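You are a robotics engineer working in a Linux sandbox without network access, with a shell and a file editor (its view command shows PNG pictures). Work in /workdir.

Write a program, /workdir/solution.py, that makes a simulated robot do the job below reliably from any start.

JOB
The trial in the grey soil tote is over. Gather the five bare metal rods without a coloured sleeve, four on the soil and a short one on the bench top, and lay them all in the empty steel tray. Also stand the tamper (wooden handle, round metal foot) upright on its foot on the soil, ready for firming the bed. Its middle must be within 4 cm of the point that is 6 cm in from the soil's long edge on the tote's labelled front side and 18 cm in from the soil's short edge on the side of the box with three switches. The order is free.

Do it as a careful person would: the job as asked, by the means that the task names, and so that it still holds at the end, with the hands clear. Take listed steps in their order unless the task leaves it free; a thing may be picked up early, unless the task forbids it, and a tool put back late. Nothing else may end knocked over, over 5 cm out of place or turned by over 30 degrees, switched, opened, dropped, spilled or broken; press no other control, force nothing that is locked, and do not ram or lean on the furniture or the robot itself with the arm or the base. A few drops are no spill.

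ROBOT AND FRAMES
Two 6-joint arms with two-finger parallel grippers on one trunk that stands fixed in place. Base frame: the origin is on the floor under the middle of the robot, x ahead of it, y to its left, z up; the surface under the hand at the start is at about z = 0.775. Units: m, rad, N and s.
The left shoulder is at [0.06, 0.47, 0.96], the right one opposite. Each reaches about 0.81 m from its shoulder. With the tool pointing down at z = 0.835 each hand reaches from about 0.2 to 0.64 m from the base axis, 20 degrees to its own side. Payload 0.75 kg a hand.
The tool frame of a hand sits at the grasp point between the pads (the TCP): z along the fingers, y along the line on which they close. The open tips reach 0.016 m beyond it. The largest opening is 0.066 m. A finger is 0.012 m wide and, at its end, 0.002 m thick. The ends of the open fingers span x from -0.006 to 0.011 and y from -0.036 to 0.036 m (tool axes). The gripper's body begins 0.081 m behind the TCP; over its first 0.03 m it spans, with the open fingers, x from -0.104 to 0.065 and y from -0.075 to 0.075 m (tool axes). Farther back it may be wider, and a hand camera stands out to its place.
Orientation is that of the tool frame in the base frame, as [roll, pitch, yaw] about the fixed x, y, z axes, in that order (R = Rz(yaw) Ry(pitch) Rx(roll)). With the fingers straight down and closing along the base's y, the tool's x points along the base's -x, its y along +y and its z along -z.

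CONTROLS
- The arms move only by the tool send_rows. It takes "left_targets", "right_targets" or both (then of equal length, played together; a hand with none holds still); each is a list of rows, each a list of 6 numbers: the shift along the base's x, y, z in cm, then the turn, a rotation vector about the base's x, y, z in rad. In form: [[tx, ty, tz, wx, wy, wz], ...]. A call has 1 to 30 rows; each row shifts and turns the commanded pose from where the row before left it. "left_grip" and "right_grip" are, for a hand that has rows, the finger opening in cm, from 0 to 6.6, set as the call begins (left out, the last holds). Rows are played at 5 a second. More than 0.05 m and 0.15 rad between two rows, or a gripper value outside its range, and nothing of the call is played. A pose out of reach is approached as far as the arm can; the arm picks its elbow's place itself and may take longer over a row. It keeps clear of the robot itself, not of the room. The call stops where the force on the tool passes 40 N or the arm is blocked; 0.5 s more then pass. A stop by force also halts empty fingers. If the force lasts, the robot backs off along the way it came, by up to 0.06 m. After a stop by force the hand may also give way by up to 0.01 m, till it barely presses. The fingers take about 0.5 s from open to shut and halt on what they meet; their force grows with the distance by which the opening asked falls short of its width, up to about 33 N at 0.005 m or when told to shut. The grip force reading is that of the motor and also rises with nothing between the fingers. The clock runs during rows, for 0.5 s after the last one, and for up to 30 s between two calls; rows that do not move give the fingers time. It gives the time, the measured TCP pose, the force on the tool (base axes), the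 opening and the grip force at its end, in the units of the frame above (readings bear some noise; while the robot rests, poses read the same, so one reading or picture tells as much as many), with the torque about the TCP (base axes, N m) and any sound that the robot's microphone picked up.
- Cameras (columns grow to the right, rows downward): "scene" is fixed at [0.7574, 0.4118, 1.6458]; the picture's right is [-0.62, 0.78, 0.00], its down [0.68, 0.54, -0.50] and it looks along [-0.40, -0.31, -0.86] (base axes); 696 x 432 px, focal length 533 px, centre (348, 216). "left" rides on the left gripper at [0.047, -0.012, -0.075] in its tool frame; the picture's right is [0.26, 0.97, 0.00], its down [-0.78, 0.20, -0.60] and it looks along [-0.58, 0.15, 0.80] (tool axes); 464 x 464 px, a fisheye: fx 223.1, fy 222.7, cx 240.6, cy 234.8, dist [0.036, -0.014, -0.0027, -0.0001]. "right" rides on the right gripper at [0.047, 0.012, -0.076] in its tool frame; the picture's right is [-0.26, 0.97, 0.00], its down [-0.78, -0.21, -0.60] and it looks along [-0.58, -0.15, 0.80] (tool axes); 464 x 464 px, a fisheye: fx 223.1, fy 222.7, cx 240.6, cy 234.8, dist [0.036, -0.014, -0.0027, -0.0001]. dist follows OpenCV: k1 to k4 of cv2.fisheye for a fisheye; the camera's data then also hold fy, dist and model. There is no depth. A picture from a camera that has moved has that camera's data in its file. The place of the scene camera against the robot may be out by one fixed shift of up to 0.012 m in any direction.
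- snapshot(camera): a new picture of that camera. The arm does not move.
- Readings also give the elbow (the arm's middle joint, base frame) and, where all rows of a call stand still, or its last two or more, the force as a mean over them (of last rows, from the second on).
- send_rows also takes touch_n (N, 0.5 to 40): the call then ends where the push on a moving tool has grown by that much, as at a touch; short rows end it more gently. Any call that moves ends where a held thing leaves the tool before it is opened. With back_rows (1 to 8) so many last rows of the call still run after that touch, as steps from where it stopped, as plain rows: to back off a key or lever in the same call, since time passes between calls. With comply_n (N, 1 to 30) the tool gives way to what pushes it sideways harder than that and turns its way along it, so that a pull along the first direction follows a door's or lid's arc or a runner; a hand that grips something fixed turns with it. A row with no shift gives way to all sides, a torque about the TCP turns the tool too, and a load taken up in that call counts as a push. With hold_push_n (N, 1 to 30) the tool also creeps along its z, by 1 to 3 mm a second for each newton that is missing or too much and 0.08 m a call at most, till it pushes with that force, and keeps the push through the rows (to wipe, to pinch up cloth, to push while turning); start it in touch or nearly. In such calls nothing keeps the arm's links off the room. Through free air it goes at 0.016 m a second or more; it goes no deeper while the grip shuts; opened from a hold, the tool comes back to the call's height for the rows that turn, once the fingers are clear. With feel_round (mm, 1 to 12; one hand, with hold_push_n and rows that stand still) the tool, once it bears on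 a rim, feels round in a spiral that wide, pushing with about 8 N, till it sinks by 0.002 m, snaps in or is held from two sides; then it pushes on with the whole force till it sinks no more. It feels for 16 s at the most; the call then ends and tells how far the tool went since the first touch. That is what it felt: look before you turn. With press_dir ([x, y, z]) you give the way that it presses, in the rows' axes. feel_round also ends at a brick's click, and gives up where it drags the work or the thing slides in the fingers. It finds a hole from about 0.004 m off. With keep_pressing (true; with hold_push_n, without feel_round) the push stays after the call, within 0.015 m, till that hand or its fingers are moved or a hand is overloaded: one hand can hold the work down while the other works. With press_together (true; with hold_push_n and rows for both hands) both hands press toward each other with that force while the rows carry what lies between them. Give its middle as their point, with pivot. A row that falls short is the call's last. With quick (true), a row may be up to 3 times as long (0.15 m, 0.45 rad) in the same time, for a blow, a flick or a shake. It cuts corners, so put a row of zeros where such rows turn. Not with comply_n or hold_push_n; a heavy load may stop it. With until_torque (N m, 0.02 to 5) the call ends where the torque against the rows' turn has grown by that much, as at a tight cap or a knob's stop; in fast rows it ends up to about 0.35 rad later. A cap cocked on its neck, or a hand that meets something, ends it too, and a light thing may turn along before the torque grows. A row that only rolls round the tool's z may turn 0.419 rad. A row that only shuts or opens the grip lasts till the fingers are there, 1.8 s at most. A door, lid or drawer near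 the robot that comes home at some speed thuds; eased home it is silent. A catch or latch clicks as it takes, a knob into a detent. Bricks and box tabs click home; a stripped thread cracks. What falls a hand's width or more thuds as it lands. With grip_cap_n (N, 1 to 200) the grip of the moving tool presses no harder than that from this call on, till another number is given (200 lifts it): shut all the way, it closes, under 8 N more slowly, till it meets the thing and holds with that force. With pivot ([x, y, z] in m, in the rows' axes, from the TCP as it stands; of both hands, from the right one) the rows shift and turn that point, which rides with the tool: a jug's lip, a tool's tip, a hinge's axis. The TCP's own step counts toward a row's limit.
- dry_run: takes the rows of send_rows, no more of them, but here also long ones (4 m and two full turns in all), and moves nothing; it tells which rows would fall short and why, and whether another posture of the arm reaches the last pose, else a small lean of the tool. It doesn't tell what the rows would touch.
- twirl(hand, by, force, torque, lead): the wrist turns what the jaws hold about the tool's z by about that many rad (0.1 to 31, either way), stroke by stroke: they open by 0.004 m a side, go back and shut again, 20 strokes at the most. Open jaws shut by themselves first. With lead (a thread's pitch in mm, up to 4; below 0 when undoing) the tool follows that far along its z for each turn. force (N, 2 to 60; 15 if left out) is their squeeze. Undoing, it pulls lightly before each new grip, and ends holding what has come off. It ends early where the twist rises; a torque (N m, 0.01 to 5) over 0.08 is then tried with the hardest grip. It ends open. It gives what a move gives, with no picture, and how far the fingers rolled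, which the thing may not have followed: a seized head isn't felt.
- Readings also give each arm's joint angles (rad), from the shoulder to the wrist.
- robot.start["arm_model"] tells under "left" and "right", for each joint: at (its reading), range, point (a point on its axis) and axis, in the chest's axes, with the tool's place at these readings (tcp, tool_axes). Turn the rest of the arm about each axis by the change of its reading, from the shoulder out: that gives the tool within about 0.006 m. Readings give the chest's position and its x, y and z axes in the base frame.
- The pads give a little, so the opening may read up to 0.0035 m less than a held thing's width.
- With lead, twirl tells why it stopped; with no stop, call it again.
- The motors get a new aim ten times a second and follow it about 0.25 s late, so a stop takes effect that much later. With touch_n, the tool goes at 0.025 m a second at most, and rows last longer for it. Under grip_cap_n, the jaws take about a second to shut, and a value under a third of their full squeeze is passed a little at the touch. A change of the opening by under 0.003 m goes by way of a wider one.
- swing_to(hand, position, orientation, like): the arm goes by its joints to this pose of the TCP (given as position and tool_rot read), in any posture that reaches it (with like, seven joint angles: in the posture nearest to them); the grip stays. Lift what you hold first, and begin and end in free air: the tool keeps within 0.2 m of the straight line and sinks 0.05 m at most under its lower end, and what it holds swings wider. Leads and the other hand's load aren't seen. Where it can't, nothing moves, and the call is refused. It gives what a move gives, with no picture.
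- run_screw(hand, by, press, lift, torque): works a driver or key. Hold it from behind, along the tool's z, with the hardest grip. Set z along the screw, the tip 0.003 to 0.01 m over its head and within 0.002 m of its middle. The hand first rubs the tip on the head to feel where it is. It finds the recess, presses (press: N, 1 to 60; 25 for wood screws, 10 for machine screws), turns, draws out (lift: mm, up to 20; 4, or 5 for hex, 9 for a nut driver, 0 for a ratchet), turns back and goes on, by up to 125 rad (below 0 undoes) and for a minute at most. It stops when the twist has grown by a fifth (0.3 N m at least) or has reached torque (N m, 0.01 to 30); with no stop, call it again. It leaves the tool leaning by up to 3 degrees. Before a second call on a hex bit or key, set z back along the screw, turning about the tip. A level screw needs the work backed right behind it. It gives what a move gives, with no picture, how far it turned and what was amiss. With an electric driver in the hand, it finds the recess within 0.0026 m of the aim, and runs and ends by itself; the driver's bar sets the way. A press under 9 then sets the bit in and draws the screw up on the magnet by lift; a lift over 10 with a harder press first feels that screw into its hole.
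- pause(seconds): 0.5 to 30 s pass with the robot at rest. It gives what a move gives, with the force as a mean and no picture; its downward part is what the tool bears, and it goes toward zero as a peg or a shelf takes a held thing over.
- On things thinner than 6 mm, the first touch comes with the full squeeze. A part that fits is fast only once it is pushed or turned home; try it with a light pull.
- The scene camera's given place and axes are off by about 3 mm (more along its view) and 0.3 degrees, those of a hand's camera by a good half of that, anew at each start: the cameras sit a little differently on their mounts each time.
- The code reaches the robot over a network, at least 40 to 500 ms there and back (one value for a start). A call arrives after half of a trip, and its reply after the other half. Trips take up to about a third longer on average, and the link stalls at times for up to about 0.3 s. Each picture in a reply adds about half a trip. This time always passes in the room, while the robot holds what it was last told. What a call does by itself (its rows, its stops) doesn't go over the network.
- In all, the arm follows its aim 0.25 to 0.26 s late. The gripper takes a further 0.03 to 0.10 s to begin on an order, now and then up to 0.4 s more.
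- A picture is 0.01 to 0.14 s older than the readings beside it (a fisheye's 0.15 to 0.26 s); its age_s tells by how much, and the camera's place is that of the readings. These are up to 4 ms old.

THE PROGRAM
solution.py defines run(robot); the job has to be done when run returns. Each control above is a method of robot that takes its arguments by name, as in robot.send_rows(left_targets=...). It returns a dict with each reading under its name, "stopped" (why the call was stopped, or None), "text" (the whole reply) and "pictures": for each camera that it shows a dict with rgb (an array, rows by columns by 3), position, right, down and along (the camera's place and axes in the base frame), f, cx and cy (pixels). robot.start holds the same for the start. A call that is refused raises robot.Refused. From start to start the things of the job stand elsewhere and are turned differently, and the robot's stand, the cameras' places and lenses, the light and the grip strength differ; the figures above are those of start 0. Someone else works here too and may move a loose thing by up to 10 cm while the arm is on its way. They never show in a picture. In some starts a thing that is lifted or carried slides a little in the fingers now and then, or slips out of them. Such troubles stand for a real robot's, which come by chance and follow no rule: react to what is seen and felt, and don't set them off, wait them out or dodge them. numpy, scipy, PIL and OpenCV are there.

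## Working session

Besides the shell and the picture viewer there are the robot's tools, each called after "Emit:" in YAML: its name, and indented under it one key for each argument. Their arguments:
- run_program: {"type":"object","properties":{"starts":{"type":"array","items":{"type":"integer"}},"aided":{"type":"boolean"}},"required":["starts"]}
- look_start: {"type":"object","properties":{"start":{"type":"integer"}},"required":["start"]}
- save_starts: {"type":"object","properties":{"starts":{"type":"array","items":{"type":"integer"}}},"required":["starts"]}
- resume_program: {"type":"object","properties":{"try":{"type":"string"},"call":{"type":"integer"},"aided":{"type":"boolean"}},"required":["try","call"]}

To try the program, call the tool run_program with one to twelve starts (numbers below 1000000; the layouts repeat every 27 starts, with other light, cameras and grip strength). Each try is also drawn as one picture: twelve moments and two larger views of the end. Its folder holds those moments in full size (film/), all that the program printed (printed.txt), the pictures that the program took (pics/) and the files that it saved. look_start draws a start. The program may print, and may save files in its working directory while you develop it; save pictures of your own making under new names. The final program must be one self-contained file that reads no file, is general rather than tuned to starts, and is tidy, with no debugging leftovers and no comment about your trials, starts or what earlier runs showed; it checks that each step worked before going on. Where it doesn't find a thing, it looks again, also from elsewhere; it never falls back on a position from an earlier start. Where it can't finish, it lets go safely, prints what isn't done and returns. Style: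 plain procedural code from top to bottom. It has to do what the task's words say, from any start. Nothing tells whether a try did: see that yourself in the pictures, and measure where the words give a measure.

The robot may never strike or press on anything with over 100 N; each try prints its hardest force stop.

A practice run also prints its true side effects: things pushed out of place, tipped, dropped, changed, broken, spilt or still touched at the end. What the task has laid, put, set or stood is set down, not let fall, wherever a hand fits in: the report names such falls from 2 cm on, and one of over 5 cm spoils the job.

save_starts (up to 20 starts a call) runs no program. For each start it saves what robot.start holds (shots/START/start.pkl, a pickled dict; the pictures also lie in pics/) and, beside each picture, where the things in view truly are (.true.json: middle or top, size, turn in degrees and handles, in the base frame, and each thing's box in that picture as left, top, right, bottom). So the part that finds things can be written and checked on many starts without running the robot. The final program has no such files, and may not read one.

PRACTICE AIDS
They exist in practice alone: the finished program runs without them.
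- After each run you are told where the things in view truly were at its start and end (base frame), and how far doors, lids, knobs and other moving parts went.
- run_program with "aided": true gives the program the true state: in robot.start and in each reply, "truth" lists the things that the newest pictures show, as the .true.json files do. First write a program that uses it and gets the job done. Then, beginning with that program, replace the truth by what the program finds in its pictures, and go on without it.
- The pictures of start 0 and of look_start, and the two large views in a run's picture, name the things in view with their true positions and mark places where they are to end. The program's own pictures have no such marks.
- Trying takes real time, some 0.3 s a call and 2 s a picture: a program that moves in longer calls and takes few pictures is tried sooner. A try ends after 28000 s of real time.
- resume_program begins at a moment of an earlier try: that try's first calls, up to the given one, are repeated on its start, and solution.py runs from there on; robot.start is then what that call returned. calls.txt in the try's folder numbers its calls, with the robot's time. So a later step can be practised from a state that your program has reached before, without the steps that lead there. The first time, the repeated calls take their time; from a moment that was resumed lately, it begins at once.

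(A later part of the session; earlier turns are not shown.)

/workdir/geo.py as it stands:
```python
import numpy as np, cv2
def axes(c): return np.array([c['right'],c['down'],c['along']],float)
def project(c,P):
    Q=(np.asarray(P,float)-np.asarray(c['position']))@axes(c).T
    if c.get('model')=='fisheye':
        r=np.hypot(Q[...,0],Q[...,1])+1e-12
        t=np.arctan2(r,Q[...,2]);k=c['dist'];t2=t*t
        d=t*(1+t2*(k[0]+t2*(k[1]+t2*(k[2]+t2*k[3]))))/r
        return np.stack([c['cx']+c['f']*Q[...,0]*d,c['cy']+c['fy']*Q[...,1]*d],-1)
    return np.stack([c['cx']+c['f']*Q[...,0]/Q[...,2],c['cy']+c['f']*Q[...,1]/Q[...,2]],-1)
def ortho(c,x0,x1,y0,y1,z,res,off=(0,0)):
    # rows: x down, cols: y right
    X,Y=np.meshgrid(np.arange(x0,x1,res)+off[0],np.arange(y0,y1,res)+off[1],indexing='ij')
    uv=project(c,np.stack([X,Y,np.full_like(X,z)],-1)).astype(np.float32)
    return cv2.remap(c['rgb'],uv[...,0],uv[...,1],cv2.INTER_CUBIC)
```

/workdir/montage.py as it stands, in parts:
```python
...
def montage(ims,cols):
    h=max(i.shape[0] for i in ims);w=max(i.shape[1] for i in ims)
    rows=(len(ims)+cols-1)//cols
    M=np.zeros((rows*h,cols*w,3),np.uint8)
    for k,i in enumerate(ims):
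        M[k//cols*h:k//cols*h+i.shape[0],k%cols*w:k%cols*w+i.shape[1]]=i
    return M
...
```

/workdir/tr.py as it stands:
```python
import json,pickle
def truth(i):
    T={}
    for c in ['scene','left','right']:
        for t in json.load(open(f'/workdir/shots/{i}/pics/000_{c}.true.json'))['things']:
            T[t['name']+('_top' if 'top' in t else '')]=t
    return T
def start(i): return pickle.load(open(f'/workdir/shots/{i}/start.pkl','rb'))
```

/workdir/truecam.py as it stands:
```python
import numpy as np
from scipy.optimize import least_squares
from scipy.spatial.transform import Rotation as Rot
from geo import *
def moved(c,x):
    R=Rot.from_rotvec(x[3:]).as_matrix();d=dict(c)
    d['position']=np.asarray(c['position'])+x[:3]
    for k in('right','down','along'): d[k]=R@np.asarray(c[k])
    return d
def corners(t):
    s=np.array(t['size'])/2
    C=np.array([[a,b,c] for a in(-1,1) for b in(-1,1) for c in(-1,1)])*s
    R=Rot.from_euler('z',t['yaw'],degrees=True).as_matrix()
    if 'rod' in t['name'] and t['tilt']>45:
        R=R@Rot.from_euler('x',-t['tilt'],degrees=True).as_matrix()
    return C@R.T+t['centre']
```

```bash
cd /workdir && python3 - <<'E'
from tr import *;from geo import *;from montage import montage
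ims=[]
def red(rgb):
    f=cv2.GaussianBlur(rgb.astype(np.float32),(0,0),0.8)
    return (f[...,0]-f[...,1])/(f[...,0]+f[...,1]+10)
for i in [5,9,15,24,26,21]:
    s=start(i);r=red(s['pictures']['scene']['rgb'])
    ims.append(cv2.resize(cv2.applyColorMap(np.clip((r+0.1)/0.4*255,0,255).astype(np.uint8),cv2.COLORMAP_TURBO),None,fx=.85,fy=.85))
cv2.imwrite('v/a.png',montage(ims,3))
for i in range(40):
    s=start(i);T=truth(i);p=np.array(T['near soil patch_top']['top']);c=s['pictures']['scene'];off=(p[0]-0.605,p[1]-0.21)
    out=[]
    for box,z in [((0.57,0.66,-0.08,0.05),0.848),((0.2,0.42,0.45,0.5),0.775),((0.538,0.546,0.0,0.3),0.89)]:
        o=ortho(c,*box,z,0.002,off).reshape(-1,3).astype(float);m=np.median(o,0)+1e-3;out.append((m,(m[0]-m[1])/(m[0]+m[1]),(m[1]-m[2])/(m[2]+m[1])))
    t=T['steel tray']['centre'];o=ortho(c,t[0]-.05,t[0]+.05,t[1]-.05,t[1]+.05,.778,.002).reshape(-1,3).astype(float);m=np.median(o,0);out.append((m,(m[0]-m[1])/(m[0]+m[1]),(m[1]-m[2])/(m[2]+m[1])))
    t=np.array(T['soil tamper']['centre'])+[0,0,.03];u,v=np.round(project(c,t)).astype(int);m=np.median(c['rgb'][v-3:v+4,u-3:u+4].reshape(-1,3),0);out.append((m,(m[0]-m[1])/(m[0]+m[1]),(m[1]-m[2])/(m[2]+m[1])))
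    if i%2==0: print(i,' | '.join('%3d %5.2f %5.2f'%(m[1],a,b) for m,a,b in out))
E
```

```text
0  82  0.13  0.14 | 102  0.13  0.07 |  52  0.06  0.13 | 161 -0.00  0.02 |  49  0.26  0.36
2 100  0.11  0.09 | 110  0.12  0.05 |  86  0.01  0.06 | 117 -0.02  0.01 |  60  0.24  0.33
4  82  0.12  0.10 | 121  0.11  0.06 |  96  0.00  0.05 | 149 -0.02  0.01 |  66  0.22  0.31
6  86  0.11  0.11 | 124  0.12  0.07 |  87  0.01  0.07 | 159 -0.02  0.02 |  75  0.20  0.30
8 100  0.13  0.13 | 128  0.12  0.08 |  87  0.02  0.11 | 157  0.00  0.04 |  66  0.25  0.38
10 107  0.13  0.15 | 153  0.11  0.07 |  67  0.14  0.15 | 226  0.01  0.01 | 139  0.16  0.29
12 104  0.11  0.15 | 154  0.08  0.03 | 111  0.00  0.11 | 221 -0.03 -0.01 | 103  0.20  0.34
14  80  0.13  0.13 | 108  0.11  0.08 |  44  0.09  0.13 | 136 -0.02  0.03 |  42  0.24  0.33
16 103  0.15  0.17 |   0  0.00  0.00 |  84  0.04  0.12 | 181 -0.01  0.01 |  99  0.21  0.36
18  95  0.12  0.13 | 125  0.11  0.08 |  91  0.02  0.10 | 232 -0.02  0.02 |  79  0.21  0.34
20 130  0.11  0.15 | 157  0.08  0.03 | 117  0.02  0.11 | 177 -0.03  0.00 |  96  0.22  0.33
22 100  0.13  0.12 | 127  0.12  0.08 | 104  0.02  0.07 | 132 -0.01  0.04 |  60  0.25  0.33
24 111  0.12  0.13 | 142  0.13  0.10 |  94  0.03  0.11 |  76  0.01  0.09 |  80  0.23  0.36
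26 115  0.11  0.14 | 146  0.10  0.08 |  99  0.04  0.11 | 203 -0.01  0.04 |  99  0.18  0.33
28 104  0.09  0.11 | 137  0.11  0.09 | 105 -0.01  0.07 | 167 -0.02  0.03 |  96  0.16  0.32
30  71  0.13  0.14 | 102  0.12  0.07 |  35  0.15  0.15 | 128 -0.02  0.03 |  35  0.27  0.32
32 129  0.10  0.11 | 175  0.10  0.06 | 125  0.01  0.08 | 239 -0.01  0.02 | 126  0.16  0.30
34  84  0.13  0.14 | 121  0.15  0.11 |  51  0.15  0.15 | 237  0.01  0.02 |  66  0.24  0.36
36 103  0.11  0.12 | 125  0.11  0.07 |  85  0.00  0.09 | 235 -0.02  0.01 |  70  0.21  0.32
38  86  0.11  0.15 | 113  0.11  0.11 |  92 -0.01  0.09 |  86 -0.01  0.08 |  97  0.17  0.34
```

View /workdir/v/a.png

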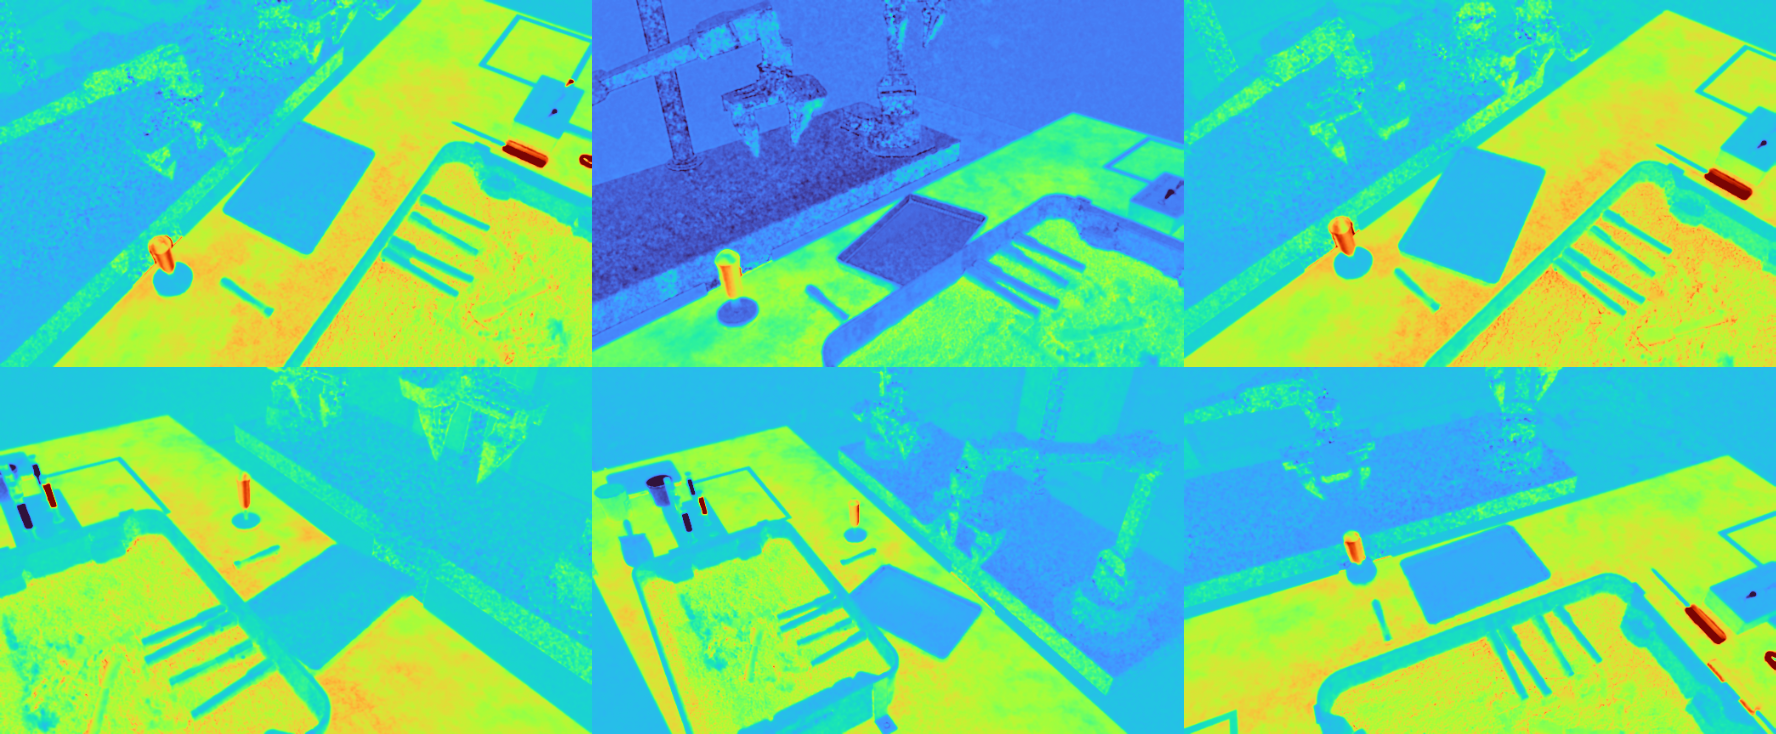

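```bash
cd /workdir && cat > reg0.py <<'E'
import numpy as np, cv2
from scipy.optimize import least_squares
from scipy.spatial.transform import Rotation as Rot
from geo import *
from truecam import moved
BENCH,SOIL,RIM=0.775,0.848,0.895
def brown(c):
    f=cv2.GaussianBlur(c['rgb'].astype(np.float32),(0,0),0.8)
    r=(f[...,0]-f[...,1])/(f[...,0]+f[...,1]+10)
    ok=(f[...,1]>35)&(f[...,1]<220)
    v=np.clip(r[ok],-0.1,0.2)
    t=v.mean()
    for _ in range(10):
        lo,hi=np.median(v[v<t]),np.median(v[v>=t]);t=(lo+hi)/2
    g=np.clip((r-lo)/(hi-lo),0,1)
    g[f[...,0]<25]=0
    return g.astype(np.float32)
def visible(c,P,z,tote):
    C=np.asarray(c['position'])
    def inside(Q,m): return (abs(Q[...,0]-tote[0])<0.2+m)&(abs(Q[...,1]-tote[1])<0.3+m)
    Q=P+(C-P)*((RIM-z)/(C[2]-z))
    if z>0.8: return inside(P,-0.02)&inside(Q,-0.015)
    ok=~inside(P,0.0)
    for k in(0.3,0.6,1.0): ok&=~inside(P+(Q-P)*k,0.008)
    return ok
def layer(c,P,z,tote,res):
    uv=project(c,P).astype(np.float32)
    if 'g' not in c: c['g']=brown(c); c['log']=np.log(c['rgb'].astype(np.float32)+12)
    # supersample
    m=(cv2.remap(c['g'],uv[...,0],uv[...,1],cv2.INTER_LINEAR)>0.5)&visible(c,P,z,tote)
    d=P-c['position'];m&=(-d[...,2]>0.45*np.linalg.norm(d,axis=-1))
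    m=cv2.erode(cv2.morphologyEx(m.astype(np.uint8),cv2.MORPH_CLOSE,np.ones((3,3))),np.ones((5,5))).astype(np.float32)
    L=cv2.remap(c['log'],uv[...,0],uv[...,1],cv2.INTER_LINEAR)
    ch=[L.mean(-1)] if z>0.8 else [L.mean(-1),2*(L[...,1]-L[...,2])]
    out=[]
    for I in ch:
        def nb(s): return cv2.GaussianBlur(I*m,(0,0),s/res)/(cv2.GaussianBlur(m,(0,0),s/res)+1e-4)
        out.append((nb(0.0015)-nb(0.008))*m)
    return np.stack(out,-1),m
def register(c,ref,tote,dbg=None,passes=(0.036,0.012,0.006)):
    x=np.zeros(6);res=0.001;c.pop('g',None);c['g']=brown(c); c['log']=np.log(c['rgb'].astype(np.float32)+12)
    for it,reach in enumerate(passes):
        cc=moved(c,x);Ps=[];UV=[];W=[]
        for z in(BENCH,SOIL):
            C=cc['position'];h=C[2]-z;R=min(0.3,1.5*h+0.03)
            X,Y=np.meshgrid(C[0]+np.arange(-R,R,res),C[1]+np.arange(-R,R,res),indexing='ij');P=np.stack([X,Y,np.full_like(X,z)],-1)
            A,ma=layer(cc,P,z,tote,res);B,mb=layer(ref,P,z,tote,res)
            if dbg is not None and it==len(passes)-1: dbg+= [A[...,0],B[...,0]]
            r=20;s=int(reach/res);Bp=np.pad(B,((s,s),(s,s),(0,0)));
            for i in range(r,len(X)-r,r):
                for j in range(r,len(X)-r,r):
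                    w=ma[i-r:i+r+1,j-r:j+r+1]
                    if w.mean()<0.5 or mb[i-r:i+r+1,j-r:j+r+1].mean()<0.4: continue
                    a=A[i-r:i+r+1,j-r:j+r+1];b=Bp[i-r:i+r+1+2*s,j-r:j+r+1+2*s]
                    S=cv2.matchTemplate(b,a,cv2.TM_CCORR_NORMED)
                    _,q,_,(v,u)=cv2.minMaxLoc(S)
                    if q<0.3 or min(u,v)==0 or max(u,v)==2*s: continue
                    du=0.5*(S[u-1,v]-S[u+1,v])/(S[u-1,v]-2*q+S[u+1,v]-1e-9);dv=0.5*(S[u,v-1]-S[u,v+1])/(S[u,v-1]-2*q+S[u,v+1]-1e-9)
                    Ps.append(P[i,j]+res*np.array([u-s+du,v-s+dv,0]));UV.append((P[i,j]-cc['position'])@axes(cc).T);W.append(q)
        Ps=np.array(Ps);D=np.array(UV);W=np.array(W)
        if len(Ps)<6: return x,0,0
        def miss(x):
            k=moved(c,x);d=D@axes(k);H=k['position']+d*((Ps[:,2]-k['position'][2])/d[:,2])[:,None]
            return (H-Ps)[:,:2]
        for sc in([0.015,0.006,0.003] if it==0 else [0.003,0.0015]):
            for _ in range(3):
                e=np.linalg.norm(miss(x),axis=1);w=W/(1+(e/sc)**2)
                x=least_squares(lambda x:np.r_[(miss(x)*w[:,None]).ravel()/0.002,x[:3]/0.015,x[3:]/0.07],x).x
        e=np.linalg.norm(miss(x),axis=1)
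    return x,(e<0.003).sum(),len(e),np.median(e),np.median(W)
def tcp_err(c,x,hand='left'):
    t=np.array([0.047,-0.012 if hand=='left' else 0.012,-0.075])
    sg=1 if hand=='left' else -1
    Ac=np.array([[sg*0.26,0.97,0],[-0.78,sg*0.20,-0.6],[-0.58,sg*0.15,0.8]])
    Rt=axes(c).T@Ac
    v=-Rt@t
    return x[:3]+Rot.from_rotvec(x[3:]).apply(v)-v
E
python3 - <<'E'
from reg0 import *;from montage import montage;import pickle,time
log=pickle.load(open('runs/003_start0/log.pkl','rb'))
ref=log[0]['pictures']['scene'];ims=[]
for r in log:
    if 'left' in r['pictures']:
        c=r['pictures']['left'];d=[];t=time.time()
        x,*q=register(c,ref,(0.74,0.095),d)
        print(np.round(c['position'],3),'cam mm',np.round(x[:3]*1000,1),'tcp',np.round(tcp_err(c,x)*1000,1),'deg',np.round(np.degrees(x[3:]),2),np.round(q,4),'%.1fs'%(time.time()-t))
        ims.append([cv2.resize(np.clip(128+i*900,0,255).astype(np.uint8),(400,400))[...,None].repeat(3,2) for i in d])
cv2.imwrite('v/a.png',montage(ims[1]+ims[-1],4))
E
```

```text
[0.489 0.19  1.112] cam mm [-6.  -2.4  9.5] tcp [-6.9 -0.5  9. ] deg [-0.01  0.47  1.8 ] [2.040e+02 2.150e+02 7.000e-04 7.002e-01] 1.7s
[0.536 0.244 1.034] cam mm [ 0.8 -5.3  7.6] tcp [-0.5 -3.4  6.8] deg [-0.03  0.81  1.84] [1.440e+02 1.490e+02 7.000e-04 7.057e-01] 1.4s
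[0.546 0.244 0.987] cam mm [ 1.1 -1.6 12.5] tcp [ 0.2  0.2 12. ] deg [-0.19  0.46  1.93] [7.900e+01 8.100e+01 1.100e-03 6.504e-01] 1.1s
[0.529 0.132 0.967] cam mm [ 2.1 -2.7  5. ] tcp [ 0.9 -0.6  3.8] deg [-0.    0.91  1.69] [6.700e+01 7.400e+01 1.100e-03 5.838e-01] 1.0s
[0.302 0.145 1.016] cam mm [ 7.4 -3.   4.6] tcp [ 7.7 -1.1  5.1] deg [ 0.4  -0.53  1.64] [1.100e+02 1.150e+02 5.000e-04 6.964e-01] 1.7s
[0.288 0.126 0.933] cam mm [ 0.2 -2.7  3.6] tcp [-0.6 -1.3  3.7] deg [-0.09 -0.07  1.51] [5.200e+01 5.200e+01 4.000e-04 6.769e-01] 0.9s
[ 0.32  -0.017  0.957] cam mm [-0.4 -0.4  4.3] tcp [-1.   2.7  3.5] deg [0.64 0.71 2.06] [1.270e+02 1.300e+02 3.000e-04 8.251e-01] 1.3s
```

View /workdir/v/a.png

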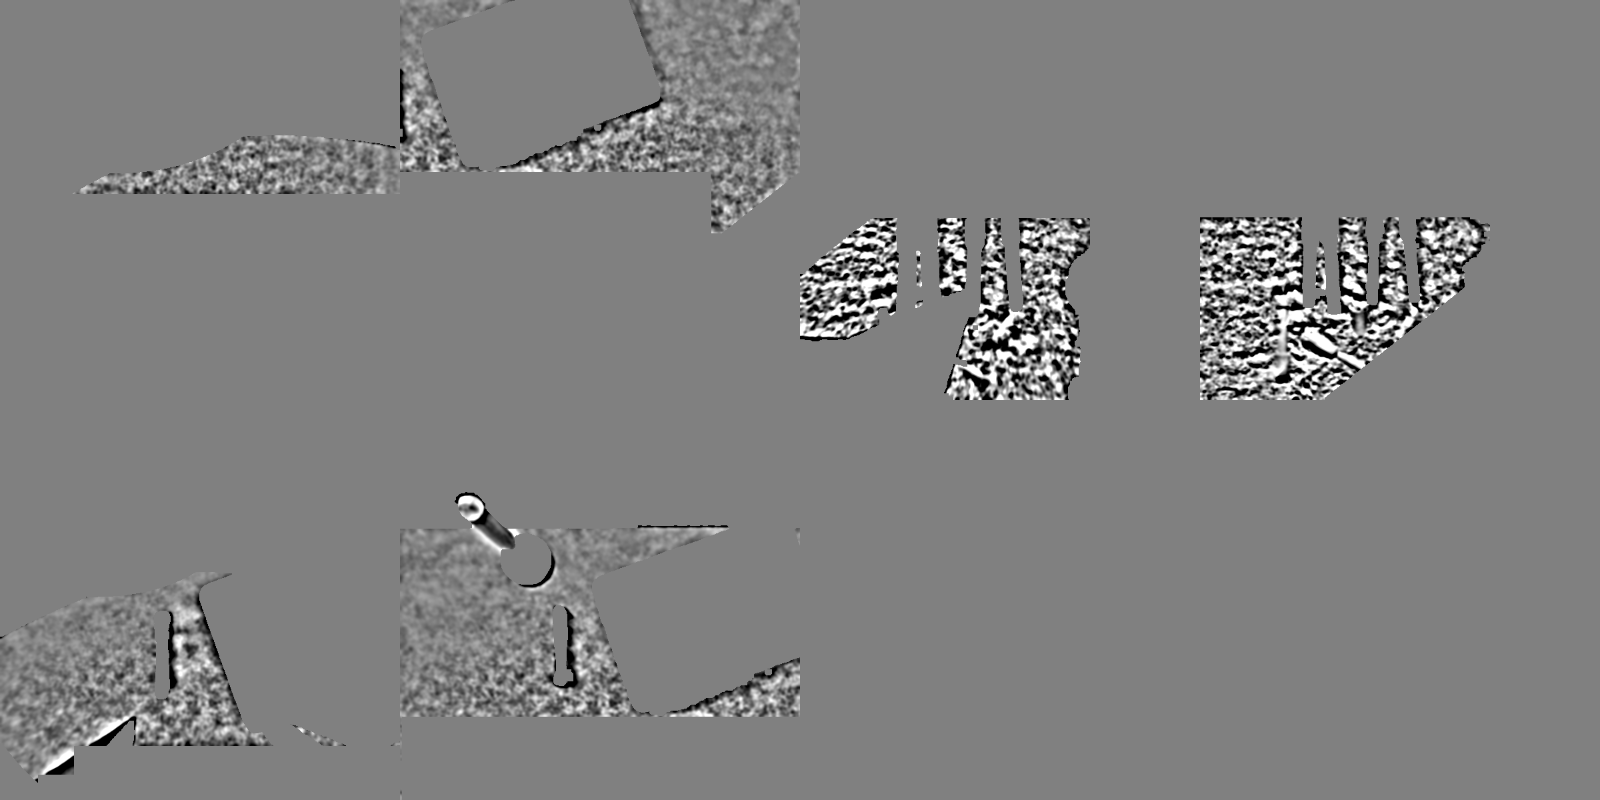

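```bash
cd /workdir && python3 - <<'E'
from reg0 import *;from tr import *
np.set_printoptions(suppress=True,linewidth=200)
for i in range(0,40,2):
    s=start(i);T=truth(i);p=T['near soil patch_top']['top']
    ref=s['pictures']['scene'];o=''
    for h in('left','right'):
        c=s['pictures'][h]
        x,*q=register(c,ref,(p[0]+0.135,p[1]-0.115),passes=(0.05,0.012))
        o+=' %s tcp %s deg %s %s'%(h[0],np.round(tcp_err(c,x,h)*1000).astype(int),np.round(np.degrees(x[3:]),1),q[:2])
    print(i,o.replace('np.int64',''))
E
```

```text
0  l tcp [-1  1  7] deg [0.5 0.2 1.8] [(180), 202] r tcp [  5 -13   1] deg [-2.3  2.1  5.5] [(157), 182]
2  l tcp [-15  14   4] deg [-0.3  1.7  1.1] [(144), 159] r tcp [-9  7  0] deg [-2.4 -1.7 -1.2] [(174), 193]
4  l tcp [-5 14  7] deg [-0.7  3.8 -5.1] [(203), 204] r tcp [-3  9  5] deg [-1.1 -3.1 -0.3] [(150), 170]
6  l tcp [-6  3  2] deg [-1.4  2.4 -4.6] [(206), 207] r tcp [-4 -9  2] deg [-2.1  0.6  1.6] [(107), 123]
8  l tcp [-8  6  4] deg [ 1.5 -1.1  0.7] [(60), 68] r tcp [-2 -8  2] deg [-1.5 -0.   1. ] [(160), 190]
10  l tcp [4 7 0] deg [ 2.5  0.1 -5.2] [(236), 248] r tcp [ 9 -1  3] deg [-2.2 -1.6  0. ] [(174), 193]
12  l tcp [-13   3   6] deg [-0.5 -0.2  2.9] [(156), 164] r tcp [-6  1 -1] deg [-1.1 -2.  -2.1] [(155), 186]
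14  l tcp [4 3 1] deg [-0.6 -1.9 -1. ] [(178), 191] r tcp [10  6 -5] deg [-2.3 -2.3  2.1] [(132), 156]
16  l tcp [-3  6  3] deg [ 1.7  0.9 -3.2] [(77), 90] r tcp [-1  0 -1] deg [-2.1 -3.1 -1.2] [(201), 226]
18  l tcp [-2 -4  5] deg [ 1.7 -0.8  0.3] [(178), 187] r tcp [-4 -4  1] deg [-0.7 -0.6  1.9] [(422), 426]
20  l tcp [-16  -3   8] deg [-4.1  1.4 -0.7] [(119), 134] r tcp [-13   2   0] deg [0.7 0.1 3.1] [(160), 186]
22  l tcp [2 1 2] deg [0.2 3.1 2.7] [(145), 159] r tcp [-3  8  1] deg [ 2.6  2.7 -3.9] [(180), 194]
24  l tcp [-1  0  4] deg [-4.  -0.1 -0.7] [(144), 152] r tcp [ 2  9 -4] deg [-0.4 -3.2  0.4] [(83), 117]
26  l tcp [ 1 -1  3] deg [-1.1 -1.1  2.3] [(207), 217] r tcp [-1  0  3] deg [ 2.6  0.3 -3.1] [(147), 171]
28  l tcp [-3  8  3] deg [-2.3 -0.3 -0.4] [(191), 199] r tcp [-1  9  3] deg [-1.9 -1.9  1.7] [(185), 200]
30  l tcp [ 9 -8  2] deg [2.1 1.  0.5] [(191), 199] r tcp [  5 -17   8] deg [1.  1.9 2.2] [(146), 166]
32  l tcp [-10  -5   6] deg [-0.9 -1.7 -0.7] [(167), 170] r tcp [ -9 -14   9] deg [1.  3.9 2.4] [(175), 198]
34  l tcp [-2 16  5] deg [-1.1  2.7  2.4] [(212), 228] r tcp [-4 10  2] deg [ 1.8  1.9 -2.1] [(148), 165]
36  l tcp [-5 -9  8] deg [-4.9 -0.5 -1.5] [(215), 234] r tcp [ -1 -15   5] deg [0.7 3.8 0.5] [(177), 204]
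38  l tcp [-8  5  4] deg [-2.4  4.  -3.6] [(95), 99] r tcp [-7  1  4] deg [1.9 2.6 1.4] [(139), 167]
```

```bash
cd /workdir && { cat geo.py; sed -n '/^def moved/,/return d/p' truecam.py; grep -v '^from geo\|^from truecam' reg0.py; cat <<'E'

import pickle
def tool(yaw, pitch, roll=0.0):
    return Rot.from_euler('z', yaw).as_matrix() @ Rot.from_euler('x', roll).as_matrix() @ Rot.from_euler('y', -pitch).as_matrix() @ np.diag([-1., 1, -1])
def bend(p,R):
    d=np.linalg.norm(p-0.2*R[:,2]-[0.06,0.47,0.96]); return np.arccos(np.clip((d*d-0.3058**2-0.09)/(2*0.3058*0.3),-1,1))
def run(robot):
    np.set_printoptions(suppress=True,linewidth=200)
    s = robot.start; log=[]; regs=[]
    S={'r':s,'dp':np.zeros(3),'dR':np.eye(3),'lag':np.zeros(3),'lagR':np.eye(3)}
    cmd = {h: (np.array(s[h + '_position']), Rot.from_euler('xyz', s[h + '_tool_rot']).as_matrix()) for h in ('left', 'right')}
    def read(h='left'): return np.array(S['r'][h+'_position']),Rot.from_euler('xyz', S['r'][h + '_tool_rot']).as_matrix()
    def raw(h, p, R, grip=None, step=0.03, still=1, tag='', **kw):
        p0, R0 = cmd[h]
        d = np.array(p) - p0; w = Rot.from_matrix(R @ R0.T).as_rotvec()
        n = int(max(1, np.ceil(np.linalg.norm(d) / step), np.ceil(np.linalg.norm(w) / 0.12)))
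        rows = [list(d * 100 / n) + list(w / n)] * n + [[0]*6]*still
        a = {h + '_targets': rows}
        if grip is not None: a[h + '_grip'] = grip
        r = S['r'] = robot.send_rows(**a, **kw)
        cmd[h] = (np.array(p), R)
        pm,Rm=read(h)
        log.append((h,cmd[h],{k:v for k,v in r.items() if k!='pictures'}))
        print('t %.1f' % r['time'], tag, 'true', np.round(pm+S['dp'], 4), 'err', np.round((pm - p) * 1000, 1), np.round(np.degrees(Rot.from_matrix(Rm @ R.T).as_rotvec()), 1), 'F', r[h + '_contact_force'], r[h+'_finger_gap'],r[h+'_gripper_force'], r['stopped'], [ (k,v) for k,v in r.items() if 'sound' in k])
        return r
    def go(p,R,fix=0,keep=False,**kw):
        pr=np.array(p)-S['dp'];Rr=R@S['dR'].T
        if not keep: S['lag']=np.zeros(3);S['lagR']=np.eye(3)
        raw('left',pr+S['lag'],S['lagR']@Rr,**kw)
        for _ in range(fix):
            pm,Rm=read()
            if np.linalg.norm(pm-pr)<0.001: break
            S['lag']=S['lag']+pr-pm;S['lagR']=Rr@Rm.T@S['lagR']
            raw('left',pr+S['lag'],S['lagR']@Rr,tag='  fix')
    def look():
        r=robot.snapshot(camera='left');c=r['pictures']['left']
        x,*q=register(c,ref,tote,passes=(0.04,0.008))
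        pm,Rm=read();dR=Rot.from_rotvec(x[3:]);v=pm-c['position']
        if q[0]>15:
            S['dp']=x[:3]+dR.apply(v)-v;S['dR']=Rm.T@dR.as_matrix()@Rm
        regs.append((S['r'],x,q,S['dp'],S['dR']))
        print('   look dp',np.round(S['dp']*1000,1),'world',np.round(np.degrees(x[3:]),1),'tool',np.round(np.degrees(Rot.from_matrix(S['dR']).as_rotvec()),1),np.round(q,4))
        return {t['name']:t for t in r['truth'] if 'centre' in t}
    raw('right', [0.25, -0.45, 1.1], tool(0, 0))
    go([0.3,0.5,1.1],tool(0,0))
    r=robot.snapshot(camera='scene');ref=r['pictures']['scene']
    T={t['name']:t for t in r['truth']};p=T['near soil patch']['top'];tote=(p[0]+0.135,p[1]-0.115)
    T={t['name']:t for t in r['truth'] if 'centre' in t}
    for k,name in enumerate(['top metal rod','thick metal rod','long metal rod','bottom metal rod']):
        print('---',name)
        t=T[name];yaw=np.radians(t['yaw']+90);u=np.array([np.cos(yaw),np.sin(yaw),0]);c=np.array(t['centre'])-0.003*u
        for pitch in np.arange(0,0.8,0.02):
            R=tool(yaw,pitch,-0.1)
            if bend(c,R)>0.5: break
        print('pitch',pitch)
        low=0.016*np.cos(pitch)+0.011*np.sin(pitch)
        g=np.array([c[0],c[1],0.848+low])
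        go(g+[-0.01,0,0.1],R,grip=2.8,tag='hi');look()
        go(g+[0,0,0.04],R,fix=2,tag='lo');T.update(look())
        go(g+[0,0,0.03],R,fix=2,keep=True,tag='lo2')
        for dz in (0.015,0.005,0,-0.005,-0.01):
            go(g+[0,0,dz],R,keep=True,tag='down %.3f'%dz,still=0)
        look()
        raw('left',*cmd['left'],grip=0,tag='shut')
        go(g+[0,0,0.11],R,fix=1,tag='lift');T.update(look());print('   ',T[name])
        tr=T['steel tray'];a=np.radians(tr['yaw']);e=np.array([np.cos(a),np.sin(a),0])
        q=np.array(tr['centre'])+e*(k-2)*0.05
        ty=(a+np.pi/2+np.pi/2+0.6)%np.pi-np.pi/2-0.6
        R=tool(ty,pitch);q[2]=0.778+low
        go([q[0],q[1],0.96],R,tag='over');look()
        go(q+[0,0,0.05],R,fix=1,tag='lo');T.update(look());print('   ',T[name])
        for dz in (0.015,0.005,-0.005,-0.015):
            go(q+[0,0,dz],R,keep=True,tag='down %.3f'%dz,still=0)
        raw('left',*cmd['left'],grip=3.0,tag='open')
        go([q[0],q[1],0.96],R,tag='up');T.update(look());print('   ',T[name],q)
    go([0.3,0.5,1.1],tool(0,0));robot.snapshot(camera='scene')
    pickle.dump((log,regs),open('log.pkl','wb'))
E
} > solution.py; cp solution.py mech1.py
```

```text
(no output)
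```

Emit:
run_program:
  starts: [2]
  aided: true

```text
start 2: the program ran to its end; ended at 146 s after 128 calls; force stops 7, the hardest at 53 N; side effects: none; picture: runs/004_start2/film.png
truly, at the start (base frame, m): top metal rod middle [0.672, 0.306, 0.856], turned -87.0 degrees; steel tray top [0.444, 0.221, 0.778], turned 106.0 degrees; thick metal rod middle [0.675, 0.251, 0.857], turned -92.0 degrees; long metal rod middle [0.68, 0.19, 0.858], turned -86.0 degrees; bottom metal rod middle [0.676, 0.158, 0.857], turned -91.0 degrees; short metal rod middle [0.444, -0.017, 0.785], turned -90.0 degrees; soil tamper middle [0.328, -0.012, 0.842], turned -102.0 degrees; near soil patch top [0.655, 0.26, 0.848], turned -90.0 degrees; steel tray middle [0.444, 0.221, 0.787], turned 106.0 degrees
truly, at the end (base frame, m): top metal rod middle [0.673, 0.296, 0.855], turned -104.0 degrees; steel tray top [0.445, 0.219, 0.778], turned 106.0 degrees; thick metal rod middle [0.626, 0.235, 0.89], turned -96.0 degrees; long metal rod middle [0.693, 0.185, 0.856], turned 122.0 degrees; bottom metal rod middle [0.68, 0.151, 0.854], turned -87.0 degrees; short metal rod middle [0.444, -0.017, 0.785], turned -90.0 degrees; soil tamper middle [0.328, -0.012, 0.842], turned -102.0 degrees; near soil patch top [0.655, 0.26, 0.848], turned -90.0 degrees; soil probe middle [0.66, 0.6, 0.785], turned 0.0 degrees
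truly, parts that move: high spot switch turns from -18 (shut) to 18 (open) degrees: 18 at the start, 18 to 18 on the way, 18 at the end; light bar switch turns from -18 (shut) to 18 (open) degrees: 18 at the start, 18 to 18 on the way, 18 at the end; low spot switch turns from -18 (shut) to 18 (open) degrees: 18 at the start, 18 to 18 on the way, 18 at the end
1 1.1] tool [-0.   0.5 -1.2] [ 8.     13.      0.0016  0.4769]
t 122.6 shut true [0.6782 0.1543 0.8776] err [132.1 124.3  93.9] [-12.9 -44.4   2.4] F [-19.0, 13.3, 7.8] 0.0 17.4 None []
t 125.3 lift true [0.8042 0.2763 1.0467] err [131.2 123.4  69.3] [-12.5 -41.9   2.3] F [-16.6, 11.6, 2.6] 0.0 17.9 None []
t 127.0   fix true [0.7075 0.19   0.9953] err [165.8 160.5  87.1] [-15.3 -53.8   2.9] F [-12.8, 8.0, -0.3] 0.0 17.8 None []
   look dp [-10.5  12.6  -9.3] world [-0.2  2.3  1.5] tool [-1.2  2.1 -1.4] [66.     89.      0.0019  0.5524]
    {'name': 'bottom metal rod', 'centre': [0.68, 0.151, 0.854], 'size': [0.022, 0.022, 0.136], 'yaw': -87.0, 'tilt': 89, 'foot_top_z': [0.838, 0.87]}
t 131.1 over true [0.6014 0.4265 1.0428] err [171.1 157.4  82.8] [ -1.9 -54.4  -2.4] F [15.2, -3.3, -4.4] 0.0 18.0 None []
   look dp [-10.5  12.6  -9.3] world [0. 0. 0.] tool [-1.2  2.1 -1.4] [0 0]
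t 132.5 lo true [0.5977 0.4286 1.0162] err [167.4 159.5 168.8] [ -1.7 -56.4  -1.7] F [2.1, 0.8, 6.5] 0.0 18.2 None []
t 135.2   fix true [0.4295 0.2678 0.8452] err [166.7 158.2 166.5] [ -1.2 -56.1  -2. ] F [-8.1, 9.1, 2.2] 0.0 18.7 None []
   look dp [-10.5  12.6  -9.3] world [0. 0. 0.] tool [-1.2  2.1 -1.4] [0 0]
    {'name': 'bottom metal rod', 'centre': [0.68, 0.151, 0.854], 'size': [0.022, 0.022, 0.136], 'yaw': -87.0, 'tilt': 89, 'foot_top_z': [0.838, 0.87]}
t 136.4 down 0.015 true [0.4321 0.2662 0.8142] err [169.3 156.6 170.5] [ -1.3 -56.6  -1.7] F [1.8, -2.1, 5.7] 0.0 18.2 None []
t 137.2 down 0.005 true [0.4314 0.267  0.8043] err [168.6 157.4 170.6] [ -1.2 -56.5  -1.7] F [1.4, -1.5, 5.3] 0.0 18.5 None []
t 137.9 down -0.005 true [0.4305 0.2674 0.7945] err [167.7 157.8 170.8] [ -1.2 -56.5  -1.8] F [1.1, -3.1, 5.2] 0.0 18.4 None []
t 138.7 down -0.015 true [0.4313 0.2674 0.7885] err [168.5 157.8 174.8] [ -1.3 -57.   -1.8] F [-3.0, 1.7, 11.9] 0.0 18.1 None []
t 140.7 open true [0.4314 0.2678 0.7888] err [168.6 158.2 175.1] [ -1.1 -57.   -1.8] F [-0.3, 1.8, -0.3] 0.0298 0.0 None []
t 144.3 up true [0.5994 0.4268 1.1169] err [169.1 157.7 156.9] [ -1.2 -55.2  -1.8] F [-7.9, -0.2, -3.3] 0.0298 0.0 None []
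   look dp [-10.5  12.6  -9.3] world [0. 0. 0.] tool [-1.2  2.1 -1.4] [0 0]
    {'name': 'bottom metal rod', 'centre': [0.68, 0.151, 0.854], 'size': [0.022, 0.022, 0.136], 'yaw': -87.0, 'tilt': 89, 'foot_top_z': [0.838, 0.87]} [0.43021813 0.26906308 0.79741344]
t 146.3  true [0.562  0.5021 1.1548] err [262.    2.1  54.8] [ -7.6 -76.5  14.7] F [3.7, -1.5, -6.7] 0.0298 0.1 None []
```

```bash
cd /workdir && cut -c1-230 runs/004_start2/printed.txt | head -48
```

```text
t 3.8  true [ 0.2532 -0.4489  1.1062] err [3.2 1.1 6.2] [ 1.1 -0.1 -0. ] F [9.9, 3.3, 7.5] 0.0661 0.1 None []
t 6.2  true [0.3035 0.5015 1.1002] err [3.5 1.5 0.2] [-0.6  0.5 -0.1] F [10.7, 0.8, 5.7] 0.0658 0.0 None []
--- top metal rod
pitch 0.24
t 10.1 hi true [0.6559 0.3081 0.9628] err [-3.1  2.3 -3.4] [-0.4  0.1 -0.1] F [-27.9, 8.4, -6.7] 0.0282 0.0 None []
   look dp [-11.9  13.   -0.4] world [-0.8  1.9  0.7] tool [ 0.5  1.9 -1.1] [68.     94.      0.002   0.5083]
t 12.6 lo true [0.6653 0.3083 0.9063] err [-3.7  2.4  0.1] [-0.4 -0.2 -0. ] F [4.8, -1.6, 5.6] 0.0282 0.0 None []
t 13.5   fix true [0.6677 0.3064 0.8991] err [-4.9  3.  -6.9] [-0.2  0.5 -0. ] F [-18.8, 5.7, -1.6] 0.0282 0.1 None []
t 14.5   fix true [0.6703 0.3056 0.9059] err [-3.6  2.7 -7.2] [-0.2  0.4 -0.1] F [2.5, -0.8, 1.5] 0.0282 0.1 None []
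   look dp [-11.8  13.4   2.1] world [-0.9  2.   0.7] tool [ 0.5  2.  -1. ] [31.     50.      0.0016  0.4871]
t 16.3 lo2 true [0.6692 0.3063 0.8847] err [ -4.8   3.4 -18.4] [ 0.2  1.7 -0.1] F [23.4, -5.7, 2.7] 0.028 0.3 None []
t 17.3   fix true [0.6682 0.3051 0.8852] err [ -5.6   2.7 -29.3] [ 0.6  2.3 -0.2] F [31.3, -8.3, -1.2] 0.0283 0.1 None []
t 18.2   fix true [0.6698 0.3033 0.9051] err [ -4.8   0.1 -20.3] [ 0.2  1.6 -0.4] F [-12.2, 3.5, -5.4] 0.0283 0.0 None []
t 19.0 down 0.015 true [0.6687 0.305  0.8853] err [ -5.9   1.8 -25.1] [ 0.4  2.  -0.3] F [31.8, -8.9, 2.3] 0.028 0.0 None []
t 19.8 down 0.005 true [0.6692 0.3047 0.885 ] err [ -5.4   1.5 -15.4] [ 0.1  1.4 -0.3] F [27.8, -8.9, 5.7] 0.0281 0.6 None []
t 20.5 down 0.000 true [0.6706 0.3046 0.8848] err [ -4.    1.4 -10.6] [-0.1  0.9 -0.3] F [24.8, -7.0, 7.4] 0.0281 0.4 None []
t 21.3 down -0.005 true [0.6714 0.3046 0.8849] err [-3.2  1.4 -5.5] [-0.1  0.6 -0.3] F [23.8, -6.5, 9.6] 0.0281 0.6 None []
t 22.1 down -0.010 true [0.6723 0.3043 0.8847] err [-2.3  1.1 -0.7] [-0.3  0.1 -0.3] F [17.5, -4.7, 11.0] 0.0281 0.3 None []
   look dp [-10.   12.1   1. ] world [0.1 2.1 1.3] tool [-0.6  1.9 -1.4] [22.     33.      0.0018  0.4762]
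t 23.9 shut true [0.6743 0.3026 0.8812] err [-2.1  0.7 -3.1] [-0.2 -0.  -0.4] F [13.6, -4.1, 6.8] 0.0002 17.8 None []
t 25.1 lift true [0.6664 0.3061 0.9367] err [ -2.6   0.3 -39.5] [ 0.  -0.6  0.2] F [-18.8, 4.7, -2.1] 0.0002 17.7 None []
t 25.9   fix true [0.666  0.3062 0.9412] err [ -5.5   0.7 -74.4] [ 0.  -1.2  0.3] F [-13.1, 3.3, -2.2] 0.0002 17.9 None []
   look dp [-12.9  13.3   1.2] world [-0.8  1.1  0.4] tool [ 0.6  1.  -0.8] [56.     70.      0.0019  0.4819]
    {'name': 'top metal rod', 'centre': [0.673, 0.296, 0.855], 'size': [0.023, 0.023, 0.128], 'yaw': -107.0, 'tilt': 87, 'foot_top_z': [0.839, 0.871]}
t 28.6 over true [0.5911 0.2335 0.9167] err [119.5 108.6 -43.3] [-3.4 -4.5 -6.5] F [-8.0, 4.3, -2.2] 0.0002 0.0 stopped in row 7 (left hand): the force on the tool passed its limit at 53 N (the readings are from after the stop); t
   look dp [-12.9  13.3   1.2] world [-0.8  0.5  1. ] tool [ 0.6  1.  -0.8] [14.     19.      0.001   0.4654]
t 30.8 lo true [0.6139 0.2349 0.8887] err [142.3 110.   42.5] [ -4.8 -11.   -7.6] F [-1.0, 2.3, -2.7] 0.0002 0.1 stopped in row 5 (left hand): the force on the tool passed its limit at 40 N (the readings are from after the stop); 
t 31.8   fix true [0.6097 0.2342 0.8981] err [280.4 219.3  94.5] [ -8.3 -22.7 -14.1] F [-19.2, 9.6, -1.6] 0.0002 0.0 stopped in row 3 (left hand): the force on the tool passed its limit at 40 N (the readings are from after the sto
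   look dp [-12.9  13.3   1.2] world [-0.5  0.6 -1. ] tool [ 0.6  1.  -0.8] [0 0]
    {'name': 'top metal rod', 'centre': [0.673, 0.296, 0.855], 'size': [0.023, 0.023, 0.128], 'yaw': -107.0, 'tilt': 87, 'foot_top_z': [0.839, 0.871]}
t 33.4 down 0.015 true [0.6189 0.2356 0.8858] err [289.6 220.7 117.2] [ -8.9 -25.  -14.6] F [6.5, -3.0, 12.6] 0.0002 0.0 None []
t 34.1 down 0.005 true [0.6217 0.2358 0.8838] err [292.4 220.9 125.2] [ -8.9 -26.  -14.8] F [9.7, -2.8, 17.2] 0.0002 0.0 None []
t 34.9 down -0.005 true [0.6236 0.2354 0.8827] err [294.3 220.5 134.1] [ -9.  -26.6 -14.7] F [9.4, -4.8, 24.9] 0.0002 0.1 None []
t 35.7 down -0.015 true [0.6259 0.2345 0.8828] err [296.6 219.6 144.2] [ -9.2 -27.8 -15.3] F [12.7, -5.5, 31.6] 0.0002 0.1 None []
t 36.5 open true [0.6262 0.2291 0.8846] err [296.9 214.2 146. ] [ -9.8 -28.5 -15.9] F [-9.5, 5.5, -2.4] 0.0066 0.0 stopped in row 1 (left hand): the force on the tool passed its limit at 40 N (the readings are from after the stop)
t 38.4 up true [0.7114 0.2889 1.021 ] err [239.8 164.   61. ] [ -8.8 -24.5 -12.1] F [-13.8, 4.0, -2.0] 0.0068 0.1 None []
   look dp [-11.9   9.6  -7.2] world [0.  3.9 1.4] tool [-1.4  3.5 -1.7] [ 85.     120.       0.002    0.5362]
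    {'name': 'top metal rod', 'centre': [0.673, 0.296, 0.855], 'size': [0.023, 0.023, 0.128], 'yaw': -106.0, 'tilt': 87, 'foot_top_z': [0.839, 0.871]} [0.47156374 0.12487383 0.79615614]
--- thick metal rod
pitch 0.34
t 40.8 hi true [0.714  0.2868 1.0095] err [52.  35.7 42.7] [ -5.9 -14.1   6.8] F [-12.3, 3.5, -2.5] 0.0275 0.1 None []
   look dp [-11.   10.4   2.1] world [-0.3  2.3  1.1] tool [-0.7  2.  -1.5] [ 83.     114.       0.0019   0.5358]
t 43.2 lo true [0.7215 0.2886 0.9246] err [49.5 37.5 17.9] [ -5.  -12.5   6.8] F [33.4, -10.2, 0.7] 0.0275 0.0 None []
t 44.5   fix true [0.6746 0.2531 0.9324] err [52.1 39.5 43.5] [ -5.8 -14.3   7.3] F [-19.1, 7.2, -2.5] 0.0275 0.0 None []
t 45.5   fix true [0.6716 0.2502 0.9078] err [51.7 38.6 44.6] [ -5.6 -14.2   7.4] F [-25.4, 10.0, -2.6] 0.0275 0.0 None []
   look dp [-11.3  12.6   4.5] world [-0.7  0.7  0.7] tool [ 0.4  0.6 -1. ] [38.     53.      0.0016  0.4809]
t 47.3 lo2 true [0.6714 0.2508 0.8977] err [51.5 39.2 44.4] [ -5.7 -14.5   6.6] F [-11.3, 5.5, 1.2] 0.0275 0.1 None []
t 48.3   fix true [0.6716 0.2512 0.897 ] err [51.1 39.3 44.6] [ -5.3 -14.7   6.8] F [-10.3, 4.6, 1.6] 0.0275 0.0 None []
```

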